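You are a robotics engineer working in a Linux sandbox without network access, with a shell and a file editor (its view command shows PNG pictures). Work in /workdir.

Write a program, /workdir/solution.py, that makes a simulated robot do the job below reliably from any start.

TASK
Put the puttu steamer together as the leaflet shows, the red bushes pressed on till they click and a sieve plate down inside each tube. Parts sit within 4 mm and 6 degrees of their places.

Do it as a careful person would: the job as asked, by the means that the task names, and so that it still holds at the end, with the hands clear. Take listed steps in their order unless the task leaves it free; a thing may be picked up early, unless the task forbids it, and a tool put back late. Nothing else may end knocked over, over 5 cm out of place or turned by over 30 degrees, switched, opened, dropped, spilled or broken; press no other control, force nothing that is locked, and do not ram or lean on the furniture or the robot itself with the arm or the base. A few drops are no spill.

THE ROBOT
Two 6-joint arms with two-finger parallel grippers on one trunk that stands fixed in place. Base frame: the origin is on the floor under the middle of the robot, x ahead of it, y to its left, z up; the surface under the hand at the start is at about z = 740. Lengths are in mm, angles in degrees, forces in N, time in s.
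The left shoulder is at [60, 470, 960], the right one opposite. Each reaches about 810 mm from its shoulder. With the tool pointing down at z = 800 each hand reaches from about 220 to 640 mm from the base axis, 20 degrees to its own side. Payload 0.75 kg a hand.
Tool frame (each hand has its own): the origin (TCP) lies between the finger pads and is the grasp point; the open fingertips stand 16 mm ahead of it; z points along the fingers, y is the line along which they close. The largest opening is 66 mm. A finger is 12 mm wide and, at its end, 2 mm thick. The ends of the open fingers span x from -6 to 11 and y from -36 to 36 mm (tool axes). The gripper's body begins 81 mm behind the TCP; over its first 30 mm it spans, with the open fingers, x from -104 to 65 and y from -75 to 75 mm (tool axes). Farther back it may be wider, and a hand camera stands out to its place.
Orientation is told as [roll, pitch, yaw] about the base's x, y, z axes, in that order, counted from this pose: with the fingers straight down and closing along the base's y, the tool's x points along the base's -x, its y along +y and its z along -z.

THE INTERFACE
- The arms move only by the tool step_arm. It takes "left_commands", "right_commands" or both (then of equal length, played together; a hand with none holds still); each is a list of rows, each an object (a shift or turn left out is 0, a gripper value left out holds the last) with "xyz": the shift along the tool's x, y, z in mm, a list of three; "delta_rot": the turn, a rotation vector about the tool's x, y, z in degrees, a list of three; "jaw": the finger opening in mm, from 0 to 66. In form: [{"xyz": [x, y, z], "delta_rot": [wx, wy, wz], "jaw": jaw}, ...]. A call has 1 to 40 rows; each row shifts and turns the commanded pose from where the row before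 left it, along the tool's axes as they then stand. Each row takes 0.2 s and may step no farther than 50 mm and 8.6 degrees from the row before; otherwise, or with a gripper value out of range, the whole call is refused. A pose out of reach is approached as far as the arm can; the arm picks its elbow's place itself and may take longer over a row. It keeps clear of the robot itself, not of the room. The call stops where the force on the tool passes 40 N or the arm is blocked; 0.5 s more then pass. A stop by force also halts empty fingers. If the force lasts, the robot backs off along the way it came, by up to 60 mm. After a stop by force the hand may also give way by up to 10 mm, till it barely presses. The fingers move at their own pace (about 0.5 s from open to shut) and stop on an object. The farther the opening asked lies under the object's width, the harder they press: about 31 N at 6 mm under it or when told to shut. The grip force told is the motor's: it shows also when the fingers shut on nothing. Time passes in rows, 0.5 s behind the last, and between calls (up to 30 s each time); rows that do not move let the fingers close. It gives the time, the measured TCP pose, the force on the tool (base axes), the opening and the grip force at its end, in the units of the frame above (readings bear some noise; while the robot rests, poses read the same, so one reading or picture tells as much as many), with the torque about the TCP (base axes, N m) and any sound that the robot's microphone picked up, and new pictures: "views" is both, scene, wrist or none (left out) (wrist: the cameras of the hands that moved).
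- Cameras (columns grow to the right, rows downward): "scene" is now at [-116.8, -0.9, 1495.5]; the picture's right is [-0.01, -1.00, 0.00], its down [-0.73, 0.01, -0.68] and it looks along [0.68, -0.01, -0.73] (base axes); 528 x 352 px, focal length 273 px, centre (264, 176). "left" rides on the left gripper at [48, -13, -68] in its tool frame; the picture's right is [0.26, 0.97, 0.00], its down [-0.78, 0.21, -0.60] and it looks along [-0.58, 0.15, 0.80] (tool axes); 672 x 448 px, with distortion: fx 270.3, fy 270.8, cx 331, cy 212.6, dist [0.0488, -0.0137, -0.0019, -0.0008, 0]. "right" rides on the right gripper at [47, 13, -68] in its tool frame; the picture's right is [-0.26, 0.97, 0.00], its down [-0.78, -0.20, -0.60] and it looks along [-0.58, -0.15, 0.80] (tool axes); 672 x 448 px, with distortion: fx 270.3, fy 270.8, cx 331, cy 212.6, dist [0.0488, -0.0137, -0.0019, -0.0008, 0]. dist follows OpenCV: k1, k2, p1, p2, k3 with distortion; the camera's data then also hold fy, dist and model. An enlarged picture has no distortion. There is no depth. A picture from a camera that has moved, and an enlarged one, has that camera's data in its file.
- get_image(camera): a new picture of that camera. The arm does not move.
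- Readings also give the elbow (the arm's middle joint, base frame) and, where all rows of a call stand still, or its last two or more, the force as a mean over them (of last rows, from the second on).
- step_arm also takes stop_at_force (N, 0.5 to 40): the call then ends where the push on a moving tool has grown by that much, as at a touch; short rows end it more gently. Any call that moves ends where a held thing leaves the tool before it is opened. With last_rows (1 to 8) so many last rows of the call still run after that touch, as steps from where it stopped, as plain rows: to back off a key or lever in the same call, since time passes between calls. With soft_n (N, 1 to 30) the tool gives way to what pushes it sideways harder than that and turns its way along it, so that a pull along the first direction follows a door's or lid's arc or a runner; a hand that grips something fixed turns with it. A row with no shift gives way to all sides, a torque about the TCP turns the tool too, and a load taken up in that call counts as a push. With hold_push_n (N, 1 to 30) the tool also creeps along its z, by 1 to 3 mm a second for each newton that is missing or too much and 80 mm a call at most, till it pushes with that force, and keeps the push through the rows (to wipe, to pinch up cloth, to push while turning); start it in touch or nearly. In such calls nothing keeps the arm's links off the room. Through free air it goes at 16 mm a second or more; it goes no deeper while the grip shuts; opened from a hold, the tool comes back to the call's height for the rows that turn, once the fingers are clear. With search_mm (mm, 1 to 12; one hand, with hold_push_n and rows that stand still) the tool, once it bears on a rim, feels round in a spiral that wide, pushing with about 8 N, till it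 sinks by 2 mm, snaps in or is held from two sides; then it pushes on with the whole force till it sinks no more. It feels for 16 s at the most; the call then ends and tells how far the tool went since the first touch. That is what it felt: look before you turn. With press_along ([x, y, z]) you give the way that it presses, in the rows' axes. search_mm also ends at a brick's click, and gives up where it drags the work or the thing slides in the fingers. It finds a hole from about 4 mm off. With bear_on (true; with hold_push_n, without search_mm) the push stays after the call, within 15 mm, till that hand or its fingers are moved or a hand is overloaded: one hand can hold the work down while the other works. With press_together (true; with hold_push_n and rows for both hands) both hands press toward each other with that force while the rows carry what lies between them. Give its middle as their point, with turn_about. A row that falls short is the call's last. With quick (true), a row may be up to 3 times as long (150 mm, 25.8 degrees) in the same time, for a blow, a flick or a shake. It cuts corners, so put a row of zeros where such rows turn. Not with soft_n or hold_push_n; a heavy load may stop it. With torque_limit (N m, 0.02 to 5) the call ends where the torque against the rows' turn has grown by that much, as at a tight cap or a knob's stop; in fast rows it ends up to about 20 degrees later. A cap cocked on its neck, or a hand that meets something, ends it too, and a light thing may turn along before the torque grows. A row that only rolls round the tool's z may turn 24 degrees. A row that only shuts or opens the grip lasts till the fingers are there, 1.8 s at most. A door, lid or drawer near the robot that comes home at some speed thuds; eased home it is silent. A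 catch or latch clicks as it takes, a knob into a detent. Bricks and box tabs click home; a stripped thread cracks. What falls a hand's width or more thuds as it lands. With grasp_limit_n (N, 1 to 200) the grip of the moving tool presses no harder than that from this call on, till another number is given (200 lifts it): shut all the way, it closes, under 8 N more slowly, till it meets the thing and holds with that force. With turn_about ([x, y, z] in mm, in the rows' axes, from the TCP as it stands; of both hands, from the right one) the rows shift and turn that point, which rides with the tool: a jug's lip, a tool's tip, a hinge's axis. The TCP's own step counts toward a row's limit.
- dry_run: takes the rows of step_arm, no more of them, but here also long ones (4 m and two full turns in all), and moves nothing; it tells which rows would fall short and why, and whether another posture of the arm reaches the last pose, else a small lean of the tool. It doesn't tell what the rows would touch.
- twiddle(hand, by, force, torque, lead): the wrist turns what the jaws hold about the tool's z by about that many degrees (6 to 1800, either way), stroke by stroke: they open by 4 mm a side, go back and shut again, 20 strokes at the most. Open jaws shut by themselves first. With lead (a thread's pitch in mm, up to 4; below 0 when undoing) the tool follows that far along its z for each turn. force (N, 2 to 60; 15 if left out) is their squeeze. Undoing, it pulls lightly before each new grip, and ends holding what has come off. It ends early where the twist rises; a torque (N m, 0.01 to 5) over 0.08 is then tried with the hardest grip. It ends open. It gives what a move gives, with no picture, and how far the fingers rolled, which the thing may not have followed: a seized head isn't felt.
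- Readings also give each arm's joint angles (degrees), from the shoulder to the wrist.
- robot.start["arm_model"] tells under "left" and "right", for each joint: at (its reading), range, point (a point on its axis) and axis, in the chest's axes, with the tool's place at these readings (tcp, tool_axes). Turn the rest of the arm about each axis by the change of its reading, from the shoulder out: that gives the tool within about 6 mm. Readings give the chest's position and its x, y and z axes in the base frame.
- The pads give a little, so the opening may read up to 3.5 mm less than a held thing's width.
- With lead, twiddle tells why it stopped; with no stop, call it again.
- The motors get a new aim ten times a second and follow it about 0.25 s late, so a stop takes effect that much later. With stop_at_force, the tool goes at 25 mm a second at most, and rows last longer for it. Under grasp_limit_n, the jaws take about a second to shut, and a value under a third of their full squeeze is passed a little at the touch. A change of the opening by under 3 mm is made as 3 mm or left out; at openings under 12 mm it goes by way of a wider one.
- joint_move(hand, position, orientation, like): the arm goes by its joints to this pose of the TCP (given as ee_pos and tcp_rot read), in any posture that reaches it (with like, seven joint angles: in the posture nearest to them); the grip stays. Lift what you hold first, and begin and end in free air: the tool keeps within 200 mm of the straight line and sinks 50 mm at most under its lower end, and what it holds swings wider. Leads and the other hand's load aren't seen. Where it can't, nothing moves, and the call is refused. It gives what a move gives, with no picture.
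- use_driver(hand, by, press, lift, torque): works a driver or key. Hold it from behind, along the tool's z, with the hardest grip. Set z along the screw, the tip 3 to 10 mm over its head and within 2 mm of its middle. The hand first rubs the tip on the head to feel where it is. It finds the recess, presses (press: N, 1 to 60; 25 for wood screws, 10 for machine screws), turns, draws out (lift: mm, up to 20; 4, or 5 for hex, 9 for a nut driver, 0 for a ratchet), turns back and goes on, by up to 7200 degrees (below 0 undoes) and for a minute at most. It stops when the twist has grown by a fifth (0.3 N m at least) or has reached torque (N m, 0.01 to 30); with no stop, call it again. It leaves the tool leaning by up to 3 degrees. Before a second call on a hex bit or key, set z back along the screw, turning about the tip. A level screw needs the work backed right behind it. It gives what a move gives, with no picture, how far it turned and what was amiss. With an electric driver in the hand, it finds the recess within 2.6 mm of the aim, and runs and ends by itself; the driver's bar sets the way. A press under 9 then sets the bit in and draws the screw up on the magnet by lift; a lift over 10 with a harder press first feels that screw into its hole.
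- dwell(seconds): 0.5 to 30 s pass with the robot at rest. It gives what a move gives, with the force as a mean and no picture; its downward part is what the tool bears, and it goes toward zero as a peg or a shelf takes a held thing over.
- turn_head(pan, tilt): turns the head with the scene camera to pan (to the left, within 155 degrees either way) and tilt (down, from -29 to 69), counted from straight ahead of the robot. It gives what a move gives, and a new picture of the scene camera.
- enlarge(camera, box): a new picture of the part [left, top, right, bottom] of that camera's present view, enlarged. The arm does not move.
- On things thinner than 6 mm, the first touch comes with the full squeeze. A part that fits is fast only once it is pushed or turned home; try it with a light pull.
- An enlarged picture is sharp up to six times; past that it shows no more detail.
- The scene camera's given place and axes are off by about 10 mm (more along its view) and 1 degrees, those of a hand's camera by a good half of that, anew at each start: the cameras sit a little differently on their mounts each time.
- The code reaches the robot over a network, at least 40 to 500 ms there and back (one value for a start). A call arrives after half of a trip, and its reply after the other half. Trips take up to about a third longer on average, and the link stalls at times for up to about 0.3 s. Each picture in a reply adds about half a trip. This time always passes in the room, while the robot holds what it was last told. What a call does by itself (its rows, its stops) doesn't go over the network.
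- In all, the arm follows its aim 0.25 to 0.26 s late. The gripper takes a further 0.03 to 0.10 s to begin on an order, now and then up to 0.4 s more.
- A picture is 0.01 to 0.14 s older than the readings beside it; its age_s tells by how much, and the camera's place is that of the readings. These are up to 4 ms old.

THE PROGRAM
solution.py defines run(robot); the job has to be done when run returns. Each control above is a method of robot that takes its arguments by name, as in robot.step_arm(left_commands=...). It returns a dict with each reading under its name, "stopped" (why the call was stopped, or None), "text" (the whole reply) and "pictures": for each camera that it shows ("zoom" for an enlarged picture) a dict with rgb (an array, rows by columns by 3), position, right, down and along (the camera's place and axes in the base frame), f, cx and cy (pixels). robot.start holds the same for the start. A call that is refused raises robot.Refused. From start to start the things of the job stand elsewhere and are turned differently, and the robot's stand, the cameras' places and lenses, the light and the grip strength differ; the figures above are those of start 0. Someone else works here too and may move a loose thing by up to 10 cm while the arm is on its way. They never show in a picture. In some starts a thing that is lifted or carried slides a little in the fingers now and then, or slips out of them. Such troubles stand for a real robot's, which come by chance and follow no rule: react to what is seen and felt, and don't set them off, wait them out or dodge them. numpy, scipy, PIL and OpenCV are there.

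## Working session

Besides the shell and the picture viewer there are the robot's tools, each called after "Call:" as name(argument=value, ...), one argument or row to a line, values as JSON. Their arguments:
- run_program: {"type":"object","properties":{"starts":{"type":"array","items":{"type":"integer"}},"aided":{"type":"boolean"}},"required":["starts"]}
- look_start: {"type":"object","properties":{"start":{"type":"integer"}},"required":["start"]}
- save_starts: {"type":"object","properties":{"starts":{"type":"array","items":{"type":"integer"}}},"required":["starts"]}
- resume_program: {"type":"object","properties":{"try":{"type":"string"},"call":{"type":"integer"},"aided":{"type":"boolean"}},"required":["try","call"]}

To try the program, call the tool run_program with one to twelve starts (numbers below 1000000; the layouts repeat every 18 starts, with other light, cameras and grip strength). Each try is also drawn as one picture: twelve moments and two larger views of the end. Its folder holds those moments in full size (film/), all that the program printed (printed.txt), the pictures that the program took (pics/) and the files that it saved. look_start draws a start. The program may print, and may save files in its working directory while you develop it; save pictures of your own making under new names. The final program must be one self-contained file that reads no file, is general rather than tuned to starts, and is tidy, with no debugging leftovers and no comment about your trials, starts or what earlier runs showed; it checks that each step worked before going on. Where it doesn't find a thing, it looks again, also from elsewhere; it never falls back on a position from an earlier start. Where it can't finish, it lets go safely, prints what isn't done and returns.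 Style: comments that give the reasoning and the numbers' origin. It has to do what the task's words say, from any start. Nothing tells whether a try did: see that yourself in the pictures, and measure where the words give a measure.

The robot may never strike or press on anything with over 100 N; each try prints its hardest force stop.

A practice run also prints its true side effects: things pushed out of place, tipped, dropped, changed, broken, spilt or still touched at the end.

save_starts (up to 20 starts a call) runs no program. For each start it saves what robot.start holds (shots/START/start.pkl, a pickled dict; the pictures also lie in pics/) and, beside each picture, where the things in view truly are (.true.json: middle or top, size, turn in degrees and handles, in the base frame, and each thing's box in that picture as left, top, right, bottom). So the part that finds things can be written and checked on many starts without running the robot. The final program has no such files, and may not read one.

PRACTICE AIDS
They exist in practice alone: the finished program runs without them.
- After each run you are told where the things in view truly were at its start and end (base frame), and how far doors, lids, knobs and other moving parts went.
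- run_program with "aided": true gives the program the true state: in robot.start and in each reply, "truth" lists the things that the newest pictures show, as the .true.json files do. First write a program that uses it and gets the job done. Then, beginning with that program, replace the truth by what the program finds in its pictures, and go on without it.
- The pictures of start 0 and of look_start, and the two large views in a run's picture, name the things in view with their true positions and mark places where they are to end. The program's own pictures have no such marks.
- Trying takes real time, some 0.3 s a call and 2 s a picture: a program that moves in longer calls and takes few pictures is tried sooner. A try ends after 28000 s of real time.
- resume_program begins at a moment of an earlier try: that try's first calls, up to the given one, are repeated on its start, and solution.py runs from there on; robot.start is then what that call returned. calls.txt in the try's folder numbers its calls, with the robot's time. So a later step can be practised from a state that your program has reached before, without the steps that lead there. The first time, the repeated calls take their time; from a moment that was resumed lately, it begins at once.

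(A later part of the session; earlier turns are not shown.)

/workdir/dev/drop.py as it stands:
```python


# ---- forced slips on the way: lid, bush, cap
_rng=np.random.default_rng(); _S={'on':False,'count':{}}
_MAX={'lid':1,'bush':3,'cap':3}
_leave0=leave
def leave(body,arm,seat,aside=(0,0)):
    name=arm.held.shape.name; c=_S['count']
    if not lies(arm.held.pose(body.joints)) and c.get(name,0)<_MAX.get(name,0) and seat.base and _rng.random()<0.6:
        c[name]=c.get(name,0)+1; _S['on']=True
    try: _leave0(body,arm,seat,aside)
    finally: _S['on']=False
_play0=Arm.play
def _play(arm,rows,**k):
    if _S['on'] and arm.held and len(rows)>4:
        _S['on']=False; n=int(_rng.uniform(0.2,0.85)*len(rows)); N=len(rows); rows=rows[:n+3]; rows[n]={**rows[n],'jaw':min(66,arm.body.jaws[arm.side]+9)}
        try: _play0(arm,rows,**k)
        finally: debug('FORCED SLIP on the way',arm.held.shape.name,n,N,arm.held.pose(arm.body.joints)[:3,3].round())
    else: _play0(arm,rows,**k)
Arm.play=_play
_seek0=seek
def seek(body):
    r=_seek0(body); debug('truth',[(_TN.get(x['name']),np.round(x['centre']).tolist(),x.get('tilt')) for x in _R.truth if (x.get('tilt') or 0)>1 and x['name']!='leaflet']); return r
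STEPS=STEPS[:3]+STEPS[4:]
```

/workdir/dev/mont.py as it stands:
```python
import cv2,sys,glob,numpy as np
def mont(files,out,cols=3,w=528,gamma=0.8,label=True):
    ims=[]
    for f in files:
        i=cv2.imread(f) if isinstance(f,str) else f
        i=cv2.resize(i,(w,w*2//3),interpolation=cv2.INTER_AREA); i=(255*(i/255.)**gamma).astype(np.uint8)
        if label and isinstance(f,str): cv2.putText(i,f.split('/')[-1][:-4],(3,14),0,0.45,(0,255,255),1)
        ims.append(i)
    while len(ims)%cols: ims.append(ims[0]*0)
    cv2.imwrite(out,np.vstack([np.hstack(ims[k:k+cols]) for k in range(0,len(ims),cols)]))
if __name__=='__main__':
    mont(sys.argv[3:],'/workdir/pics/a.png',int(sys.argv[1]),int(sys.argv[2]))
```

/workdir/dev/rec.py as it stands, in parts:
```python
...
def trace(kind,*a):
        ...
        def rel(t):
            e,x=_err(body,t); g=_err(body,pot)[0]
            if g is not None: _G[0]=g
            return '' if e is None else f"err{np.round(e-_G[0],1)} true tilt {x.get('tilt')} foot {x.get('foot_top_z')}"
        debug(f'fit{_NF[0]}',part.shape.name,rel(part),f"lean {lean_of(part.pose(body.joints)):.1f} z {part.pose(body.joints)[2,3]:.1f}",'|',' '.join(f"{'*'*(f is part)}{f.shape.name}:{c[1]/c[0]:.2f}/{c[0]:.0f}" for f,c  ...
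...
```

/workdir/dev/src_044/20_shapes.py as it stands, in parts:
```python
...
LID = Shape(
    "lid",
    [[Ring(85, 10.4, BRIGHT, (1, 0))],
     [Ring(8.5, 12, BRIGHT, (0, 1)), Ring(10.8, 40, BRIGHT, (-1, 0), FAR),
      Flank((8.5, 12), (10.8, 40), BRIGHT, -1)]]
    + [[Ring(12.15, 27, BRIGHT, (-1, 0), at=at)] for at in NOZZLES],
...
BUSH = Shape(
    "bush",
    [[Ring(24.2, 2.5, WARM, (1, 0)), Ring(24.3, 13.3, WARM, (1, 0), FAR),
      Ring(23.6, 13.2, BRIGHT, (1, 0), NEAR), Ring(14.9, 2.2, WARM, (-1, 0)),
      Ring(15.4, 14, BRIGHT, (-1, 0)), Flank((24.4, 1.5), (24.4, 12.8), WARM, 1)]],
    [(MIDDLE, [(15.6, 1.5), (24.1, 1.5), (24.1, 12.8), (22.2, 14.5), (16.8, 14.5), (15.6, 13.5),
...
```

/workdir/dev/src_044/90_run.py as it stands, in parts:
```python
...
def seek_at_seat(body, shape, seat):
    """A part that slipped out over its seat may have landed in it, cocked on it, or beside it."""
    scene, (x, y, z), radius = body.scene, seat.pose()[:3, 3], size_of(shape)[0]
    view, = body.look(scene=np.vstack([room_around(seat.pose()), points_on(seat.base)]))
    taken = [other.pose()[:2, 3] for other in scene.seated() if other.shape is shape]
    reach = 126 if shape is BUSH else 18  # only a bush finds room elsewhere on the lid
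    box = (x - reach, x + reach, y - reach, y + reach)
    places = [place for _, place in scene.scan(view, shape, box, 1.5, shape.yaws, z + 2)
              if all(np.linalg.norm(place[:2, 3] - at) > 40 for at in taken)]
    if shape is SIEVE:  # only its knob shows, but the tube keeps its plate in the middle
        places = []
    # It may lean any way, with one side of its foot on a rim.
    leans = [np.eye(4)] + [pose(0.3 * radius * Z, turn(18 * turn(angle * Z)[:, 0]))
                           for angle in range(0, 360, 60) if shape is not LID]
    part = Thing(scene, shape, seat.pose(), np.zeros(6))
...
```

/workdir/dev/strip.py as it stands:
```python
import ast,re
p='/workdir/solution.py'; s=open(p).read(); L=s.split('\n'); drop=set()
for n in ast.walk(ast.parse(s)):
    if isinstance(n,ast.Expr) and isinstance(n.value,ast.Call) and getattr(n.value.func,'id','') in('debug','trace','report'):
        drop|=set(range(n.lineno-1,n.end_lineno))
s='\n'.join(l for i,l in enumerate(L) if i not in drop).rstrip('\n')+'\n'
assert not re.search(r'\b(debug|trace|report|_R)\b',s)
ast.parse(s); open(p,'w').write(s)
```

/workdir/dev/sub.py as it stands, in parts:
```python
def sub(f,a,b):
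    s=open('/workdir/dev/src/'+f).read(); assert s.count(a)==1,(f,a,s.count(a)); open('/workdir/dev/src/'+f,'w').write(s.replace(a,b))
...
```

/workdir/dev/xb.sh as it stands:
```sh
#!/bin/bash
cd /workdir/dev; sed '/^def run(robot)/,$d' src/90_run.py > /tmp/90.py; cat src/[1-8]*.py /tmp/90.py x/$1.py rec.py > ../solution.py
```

```bash
cd /workdir && F='s/true tilt/tt/; s/foot \[[^]]*\]//; s/ +/ /g; s/the left arm stopped: //; s/\.0//g'; for s in 1 2 4 10 12 13; do echo == $s; grep -E "FORCED|truth|detect|seat\?" runs/045_start$s/debug.txt | awk -F'[][]' '$2>130' | sed -E "$F" | cut -c1-130; done; python3 dev/mont.py 3 528 runs/045_start1/film/11* runs/045_start4/film/11* runs/045_start12/film/11*; python3 - <<'E'
import glob,sys,cv2,numpy as np
sys.path.insert(0,'dev')
from mont import mont
out=[]
for s,(u,v) in ((1,(800,150)),(4,(800,200)),(12,(900,150))):
    f=sorted(glob.glob(f'runs/045_start{s}/pics/*.png'),key=lambda p:int(p.split('/')[-1].split('_')[0]))
    num=lambda p:int(p.split('/')[-1].split('_')[0])
    k=max(k for k in range(len(f)-8) if all('zoom' in p for p in f[k:k+8]) and num(f[k+7])-num(f[k])==7)
    t=[cv2.imread(p) for p in f[k:k+8]]
    w=np.vstack([np.hstack(t[:4]),np.hstack(t[4:])]); out.append(w[v:v+400,u-100:u+500])
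mont(out,'pics/a.png',3,540)
E
```

```text
== 1
[297] FORCED SLIP on the way bush 12 15 [401. 131. 895.]
[314] detect scene bush 0.85 [798. 633.] True
[314] truth [('bush', [798, 644, 764], 90)]
[348] FORCED SLIP on the way bush 24 35 [397. 214. 920.]
[360] detect scene bush 1 [388. 248.] False
[360] truth [('bush', [798, 644, 764], 90)]
[393] FORCED SLIP on the way bush 6 12 [400. 156. 925.]
[410] detect scene bush 1 [394. 232.] False
[410] truth [('bush', [798, 644, 764], 90)]
== 2
[303] FORCED SLIP on the way bush 12 20 [479. 133. 923.]
[315] detect scene bush 1 [384. 198.] False
[315] truth [('bush', [385, 199, 747], 180)]
[349] FORCED SLIP on the way bush 16 20 [531. 85. 913.]
[366] detect scene cap 0.99 [342. -74.] False
[366] detect scene bush 0.85 [373. -30.] True
[366] truth [('bush', [378, -33, 764], 90)]
[400] FORCED SLIP on the way bush 16 23 [514. 140. 922.]
[412] detect scene bush 0.76 [461. 219.] True
[412] truth [('bush', [378, -33, 764], 90), ('bush', [459, 224, 763], 59)]
[1444] FORCED SLIP on the way cap 10 19 [367. 181. 977.]
[1457] detect scene cap 0.89 [340. 128.] False
[1457] truth [('bush', [465, 131, 832], 180)]
== 4
[136] FORCED SLIP on the way lid 13 19 [346. 42. 934.]
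[161] at seat? lid 0.52 [0. 0. 0.] 0
[250] truth []
[266] at seat? lid 0.52 [0. 0. 0.] 0
[355] truth []
== 10
[782] FORCED SLIP on the way cap 13 37 [ 499. -359. 1045.]
[795] detect scene cap 0.9 [ 712. -402.] False
[795] truth []
== 12
[217] FORCED SLIP on the way bush 13 27 [368. 48. 925.]
[229] detect scene bush 0.92 [326. 64.] False
[229] truth []
[263] FORCED SLIP on the way bush 6 16 [409. 126. 926.]
[275] detect scene bush 0.99 [356. 180.] False
[275] truth []
[406] FORCED SLIP on the way bush 7 33 [338. 323. 921.]
[418] detect scene bush 0.99 [306. 358.] False
[418] truth []
[880] FORCED SLIP on the way cap 9 20 [342. -50. 980.]
[893] detect scene cap 0.82 [274. -90.] False
[893] truth []
[1067] FORCED SLIP on the way cap 27 34 [ 432. 6. 1041.]
[1080] detect scene sieve 1 [ 456. -146.] False
[1087] at seat? cap 0.52 [0. 0. 0.] 0
[1176] truth [('cap', [394, -99, 760], 136)]
[1192] at seat? cap 0.52 [0. 0. 0.] 0
[1281] truth [('cap', [394, -99, 760], 136)]
== 13
[137] FORCED SLIP on the way lid 7 20 [471. 319. 931.]
[150] detect scene lid 0.99 [466. 380.] False
[150] truth []
[351] FORCED SLIP on the way bush 14 18 [463. 94. 906.]
[375] at seat? bush 0.6014492753623188 [36.8 44.12 24.49] 23.84241114236132
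[375] truth [('bush', [420, 132, 856], 27)]
[508] FORCED SLIP on the way bush 11 27 [342. 333. 922.]
[520] detect scene bush 0.99 [316. 370.] False
[520] truth []
[553] FORCED SLIP on the way bush 14 17 [397. 138. 891.]
[577] at seat? bush 0.8097759046052632 [30.49 1.23 6.88] 20.543764588868044
[577] truth [('bush', [397, 170, 839], 22)]
[1078] FORCED SLIP on the way cap 14 31 [ 407. -174. 948.]
[1091] detect scene cap 1 [ 406. -230.] False
[1091] truth []
[1190] FORCED SLIP on the way cap 5 18 [237. 149. 928.]
[1203] detect scene cap 0.98 [272. 42.] False
[1203] truth []
```

View /workdir/pics/a.png

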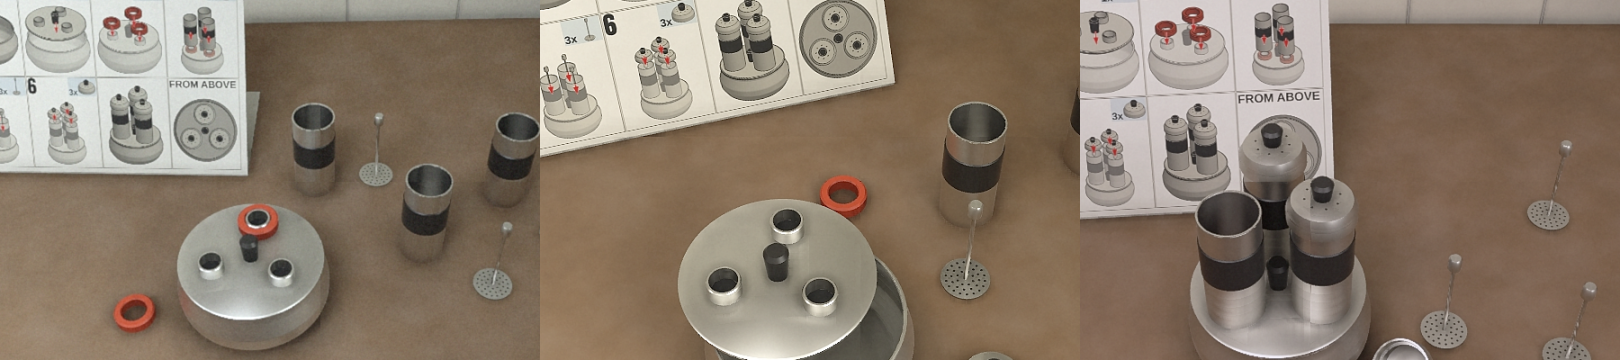

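```bash
cd /workdir/dev && python3 - <<'E'
from sub import *
sub('90_run.py','''    reach = 126 if shape is BUSH else 18  # only a bush finds room elsewhere on the lid
''','''    reach = {BUSH: 126, LID: 81}.get(shape, 18)  # a bush finds room on the lid, the lid on the rim
''')
E
sed -e "s/^_MAX=.*/_MAX={'lid':4}/; s/_rng.random()<0.6/True/; s/uniform(0.2,0.85)/uniform(0.55,0.9)/; s/^STEPS=.*/STEPS=STEPS[:1]/" drop.py > droplid.py; ./build.sh droplid
```

```text
(no output)
```

Call:
run_program(
  starts=[4,5,9,11],
  aided=true,
)

```text
start 4: the program ran to its end; ended at 585 s after 409 calls; force stops 0; side effects: none; picture: runs/046_start4/film.png
truly, at the start (base frame, mm): steamer pot middle [348.0, 41.0, 780.0], turned -179.0 degrees; nozzle lid middle [466.0, 278.0, 762.0], turned -71.0 degrees; puttu tube middle [601.0, -253.0, 803.0], turned -70.0 degrees; sieve plate middle [440.0, -106.0, 797.0], turned -160.0 degrees; vented cap middle [321.0, -119.0, 760.0], turned -66.0 degrees; puttu tube middle [692.0, -279.0, 803.0], turned -76.0 degrees; sieve plate middle [332.0, -352.0, 797.0], turned 153.0 degrees; vented cap middle [396.0, -267.0, 760.0], turned 98.0 degrees; puttu tube middle [532.0, -114.0, 803.0], turned -160.0 degrees; sieve plate middle [486.0, -275.0, 797.0], turned 34.0 degrees; vented cap middle [255.0, -228.0, 760.0], turned 171.0 degrees; rubber bush middle [540.0, 13.0, 747.0], turned 80.0 degrees; rubber bush middle [276.0, 348.0, 747.0], turned 148.0 degrees; rubber bush middle [444.0, 475.0, 747.0], turned -127.0 degrees
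truly, at the end (base frame, mm): steamer pot middle [348.0, 40.0, 780.0], turned -180.0 degrees; nozzle lid middle [558.0, 177.0, 763.0], turned -55.0 degrees; puttu tube middle [601.0, -253.0, 803.0], turned -70.0 degrees; sieve plate middle [440.0, -106.0, 797.0], turned -160.0 degrees; vented cap middle [321.0, -119.0, 760.0], turned -66.0 degrees; puttu tube middle [692.0, -279.0, 803.0], turned -76.0 degrees; sieve plate middle [332.0, -352.0, 797.0], turned 153.0 degrees; vented cap middle [396.0, -267.0, 760.0], turned 98.0 degrees; puttu tube middle [532.0, -114.0, 803.0], turned -160.0 degrees; sieve plate middle [486.0, -275.0, 797.0], turned 34.0 degrees; vented cap middle [255.0, -228.0, 760.0], turned 171.0 degrees; rubber bush middle [540.0, 13.0, 747.0], turned 80.0 degrees; rubber bush middle [276.0, 348.0, 747.0], turned 148.0 degrees; rubber bush middle [444.0, 475.0, 747.0], turned -127.0 degrees
the lid slipped out of the fingers
the lid slipped out of the fingers
a lid is not found
not in place: lid (1 of 1), bush (3 of 3), tube (3 of 3), cap (3 of 3), sieve (3 of 3)
cpu 74 calls 409 MB 292

start 5: the program ran to its end; ended at 320 s after 170 calls; force stops 0; side effects: none; picture: runs/046_start5/film.png
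truly, at the start (base frame, mm): steamer pot middle [496.0, 65.0, 780.0], turned -89.0 degrees; nozzle lid middle [560.0, 285.0, 762.0], turned -70.0 degrees; puttu tube middle [632.0, -206.0, 803.0], turned -38.0 degrees; sieve plate middle [477.0, -121.0, 797.0], turned -28.0 degrees; vented cap middle [357.0, -87.0, 760.0], turned 44.0 degrees; puttu tube middle [701.0, -76.0, 803.0], turned 141.0 degrees; sieve plate middle [568.0, -89.0, 797.0], turned 146.0 degrees; vented cap middle [446.0, -250.0, 760.0], turned -98.0 degrees; puttu tube middle [732.0, -334.0, 803.0], turned 103.0 degrees; sieve plate middle [536.0, -331.0, 797.0], turned -167.0 degrees; vented cap middle [494.0, -454.0, 760.0], turned -17.0 degrees; rubber bush middle [377.0, 244.0, 747.0], turned 22.0 degrees; rubber bush middle [366.0, 381.0, 747.0], turned -50.0 degrees; rubber bush middle [473.0, 446.0, 747.0], turned -141.0 degrees
truly, at the end (base frame, mm): steamer pot middle [496.0, 65.0, 780.0], turned -89.0 degrees; nozzle lid middle [496.0, 64.0, 834.0], turned -117.0 degrees; puttu tube middle [632.0, -206.0, 803.0], turned -38.0 degrees; sieve plate middle [477.0, -121.0, 797.0], turned -28.0 degrees; vented cap middle [357.0, -87.0, 760.0], turned 44.0 degrees; puttu tube middle [701.0, -76.0, 803.0], turned 141.0 degrees; sieve plate middle [568.0, -89.0, 797.0], turned 146.0 degrees; vented cap middle [446.0, -250.0, 760.0], turned -98.0 degrees; puttu tube middle [732.0, -334.0, 803.0], turned 103.0 degrees; sieve plate middle [536.0, -331.0, 797.0], turned -167.0 degrees; vented cap middle [494.0, -454.0, 760.0], turned -17.0 degrees; rubber bush middle [377.0, 244.0, 747.0], turned 22.0 degrees; rubber bush middle [366.0, 381.0, 747.0], turned -50.0 degrees; rubber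 bush middle [473.0, 446.0, 747.0], turned -141.0 degrees
the lid slipped out of the fingers
not in place: bush (3 of 3), tube (3 of 3), cap (3 of 3), sieve (3 of 3)
cpu 28 calls 170 MB 280

start 9: the program ran to its end; ended at 500 s after 334 calls; force stops 0; side effects: none; picture: runs/046_start9/film.png
truly, at the start (base frame, mm): steamer pot middle [421.0, 200.0, 780.0], turned -168.0 degrees; nozzle lid middle [453.0, 511.0, 762.0], turned 14.0 degrees; puttu tube middle [678.0, 104.0, 803.0], turned 19.0 degrees; sieve plate middle [594.0, 110.0, 797.0], turned 90.0 degrees; vented cap middle [401.0, 2.0, 760.0], turned 174.0 degrees; puttu tube middle [321.0, 5.0, 803.0], turned 94.0 degrees; sieve plate middle [503.0, -16.0, 797.0], turned -18.0 degrees; vented cap middle [497.0, -286.0, 760.0], turned 94.0 degrees; puttu tube middle [456.0, -124.0, 803.0], turned 12.0 degrees; sieve plate middle [262.0, -95.0, 797.0], turned 158.0 degrees; vented cap middle [658.0, -138.0, 760.0], turned 74.0 degrees; rubber bush middle [253.0, 263.0, 747.0], turned 109.0 degrees; rubber bush middle [270.0, 111.0, 747.0], turned -101.0 degrees; rubber bush middle [242.0, 541.0, 747.0], turned -23.0 degrees; leaflet middle [733.0, 435.0, 873.0], turned -77.0 degrees
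truly, at the end (base frame, mm): steamer pot middle [420.0, 199.0, 780.0], turned -169.0 degrees; nozzle lid middle [421.0, 199.0, 834.0], turned -59.0 degrees; puttu tube middle [678.0, 104.0, 803.0], turned 19.0 degrees; sieve plate middle [594.0, 110.0, 797.0], turned 90.0 degrees; vented cap middle [401.0, 2.0, 760.0], turned 174.0 degrees; puttu tube middle [321.0, 5.0, 803.0], turned 94.0 degrees; sieve plate middle [503.0, -16.0, 797.0], turned -18.0 degrees; vented cap middle [497.0, -286.0, 760.0], turned 94.0 degrees; puttu tube middle [456.0, -124.0, 803.0], turned 12.0 degrees; sieve plate middle [262.0, -95.0, 797.0], turned 158.0 degrees; vented cap middle [658.0, -138.0, 760.0], turned 74.0 degrees; rubber bush middle [253.0, 263.0, 747.0], turned 109.0 degrees; rubber bush middle [270.0, 111.0, 747.0], turned -101.0 degrees; rubber bush middle [242.0, 541.0, 747.0], turned -23.0 degrees
the lid slipped out of the fingers
the lid slipped out of the fingers
the lid slipped out of the fingers
not in place: bush (3 of 3), tube (3 of 3), cap (3 of 3), sieve (3 of 3)
cpu 55 calls 334 MB 281

start 11: the program ran to its end; ended at 360 s after 187 calls; force stops 0; side effects: none; picture: runs/046_start11/film.png
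truly, at the start (base frame, mm): steamer pot middle [365.0, 48.0, 780.0], turned -88.0 degrees; nozzle lid middle [498.0, 338.0, 762.0], turned 3.0 degrees; puttu tube middle [361.0, -147.0, 803.0], turned 58.0 degrees; sieve plate middle [402.0, -242.0, 797.0], turned 1.0 degrees; vented cap middle [249.0, -165.0, 760.0], turned -9.0 degrees; puttu tube middle [659.0, -289.0, 803.0], turned 112.0 degrees; sieve plate middle [515.0, -31.0, 797.0], turned 147.0 degrees; vented cap middle [517.0, -392.0, 760.0], turned -126.0 degrees; puttu tube middle [220.0, -289.0, 803.0], turned -56.0 degrees; sieve plate middle [220.0, -61.0, 797.0], turned -127.0 degrees; vented cap middle [561.0, -253.0, 760.0], turned 46.0 degrees; rubber bush middle [351.0, 302.0, 747.0], turned 172.0 degrees; rubber bush middle [306.0, 208.0, 747.0], turned 82.0 degrees; rubber bush middle [220.0, 332.0, 747.0], turned 78.0 degrees
truly, at the end (base frame, mm): steamer pot middle [365.0, 47.0, 780.0], turned -88.0 degrees; nozzle lid middle [365.0, 46.0, 834.0], turned -42.0 degrees; puttu tube middle [361.0, -147.0, 803.0], turned 58.0 degrees; sieve plate middle [402.0, -242.0, 797.0], turned 1.0 degrees; vented cap middle [249.0, -165.0, 760.0], turned -9.0 degrees; puttu tube middle [659.0, -289.0, 803.0], turned 112.0 degrees; sieve plate middle [515.0, -31.0, 797.0], turned 147.0 degrees; vented cap middle [517.0, -392.0, 760.0], turned -126.0 degrees; puttu tube middle [220.0, -289.0, 803.0], turned -56.0 degrees; sieve plate middle [220.0, -61.0, 797.0], turned -127.0 degrees; vented cap middle [561.0, -253.0, 760.0], turned 46.0 degrees; rubber bush middle [351.0, 302.0, 747.0], turned 172.0 degrees; rubber bush middle [306.0, 208.0, 747.0], turned 82.0 degrees; rubber bush middle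 [220.0, 332.0, 747.0], turned 78.0 degrees
the lid slipped out of the fingers
not in place: bush (3 of 3), tube (3 of 3), cap (3 of 3), sieve (3 of 3)
cpu 31 calls 187 MB 279
```

```bash
cd /workdir && ls runs | tail -20 && tail -60 runs/046_start4/debug.txt && cat dev/build.sh && wc -l dev/src/*.py
```

```text
041_start212
041_start213
041_start214
041_start215
042_start16
042_start3
042_start6
042_start8
043_start213
044_start213
045_start1
045_start10
045_start12
045_start13
045_start2
045_start4
046_start11
046_start4
046_start5
046_start9
[16] detect scene sieve 1.0 [ 446. -102.] False
[16] detect scene bush 0.99 [546.  18.] False
[16] detect scene bush 0.99 [450. 484.] False
[16] detect scene sieve 0.99 [ 492. -272.] False
[16] detect scene cap 0.99 [ 400. -262.] False
[16] detect scene tube 0.98 [ 608. -250.] False
[16] detect scene cap 0.98 [ 326. -116.] False
[16] detect scene sieve 0.97 [ 336. -348.] False
[16] detect scene tube 0.97 [ 538. -110.] False
[16] detect scene lid 0.96 [472. 286.] False
[16] detect scene pot 0.94 [350.  44.] False
[16] detect scene bush 0.89 [278. 354.] False
[16] detect scene tube 0.82 [ 700. -276.] False
[16] detect scene cap 0.73 [ 258. -224.] False
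[98] route lid [461. 277.]  0.2 left 31 6 [343.  40. 812.]
[103] fit23 lid err[-0.6  0.4 -0.4] true tilt 0 foot [740.0, 784.0] lean 0.0 z 739.8 | *lid:0.93/344
[116] fit24 lid err[-0.5  0.5 -0.4] true tilt 0 foot [740.0, 784.0] lean 0.1 z 739.7 | leaflet:0.27/15 *lid:0.80/142
[126] width 19.2 off [-0.19  0.13 -0.77]
[135] fit25 lid err[-0.8  0.1 -0.3] true tilt 1 foot [783.0, 831.0] lean 0.8 z 784.8 | *lid:0.81/209
[136] FORCED SLIP on the way lid 11 19 [377.  81. 932.]
[136] TROUBLE the lid slipped out of the fingers
[149] detect scene lid 0.93 [496. 154.] False
[149] truth []
[149] route lid [495. 154.]  0.3 left 31 11 [343.  40. 812.]
[154] fit28 lid err[-0.5 -0.3 -0.4] true tilt 0 foot [740.0, 784.0] lean 0.1 z 739.8 | pot:0.45/42 *lid:0.91/333
[167] fit29 lid err[-0.5 -0.3 -0.3] true tilt 0 foot [740.0, 784.0] lean 0.1 z 739.8 | leaflet:0.32/31 *lid:0.97/230
[178] width 19.6 off [0.84 0.9  0.41]
[187] fit30 lid err[-0.2 -0.3  0.1] true tilt 1 foot [785.0, 834.0] lean 1.1 z 787.2 | *lid:0.85/289
[188] >> heard: thud
[188] FORCED SLIP on the way lid 8 15 [369.  50. 923.]
[188] TROUBLE the lid slipped out of the fingers
[213] at seat? lid 0.52 [0. 0. 0.] 0.0
[302] truth [('lid', [558.0, 177.0, 763.0], 157)]
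[318] at seat? lid 0.52 [0. 0. 0.] 0.0
[407] truth [('lid', [558.0, 177.0, 763.0], 157)]
[409] missing [] errs sieve[-4.3 -0.1 -0. ] bush[-5.5  0.2  0. ] bush[-6.4 -1.3  0.5] sieve[-3.5 -0.8 -0.1] cap[-4.1 -0.3 -0.2] tube[-3.8 -0.  -0.6] cap[-3.9 -0.9  0.1] sieve[-3.2 -0.6  0.2] tube[-4.1 -0.2 -0.4] pot[-5.1 -0.1  0.1] bush[-5.6 -0.9  0.8] tube[-4.4 -0.1 -0.6] cap[-4.3 -1.3  0.1]
[409] left tool [0.04 0.03 0.83] cam [ 42.59 -14.56 -74.41]
[409] right tool [-0.05 -0.04  0.62] cam [ 52.88  11.31 -70.83]
#!/bin/bash
# build.sh [dev|stress] : joins the modules into solution.py
cd /workdir/dev; cat src/*.py > ../solution.py
if [ -n "$1" ]; then cat rec.py >> ../solution.py; else python3 strip.py; fi
if [ -n "$1" -a "$1" != dev ]; then cat $1.py >> ../solution.py; fi
python3 -c "import ast;ast.parse(open('/workdir/solution.py').read())"
   168 dev/src/10_base.py
   175 dev/src/20_shapes.py
   135 dev/src/30_view.py
   325 dev/src/40_scene.py
   159 dev/src/50_plan.py
   268 dev/src/60_arm.py
   144 dev/src/70_survey.py
   397 dev/src/80_hands.py
   210 dev/src/90_run.py
  1981 total
```

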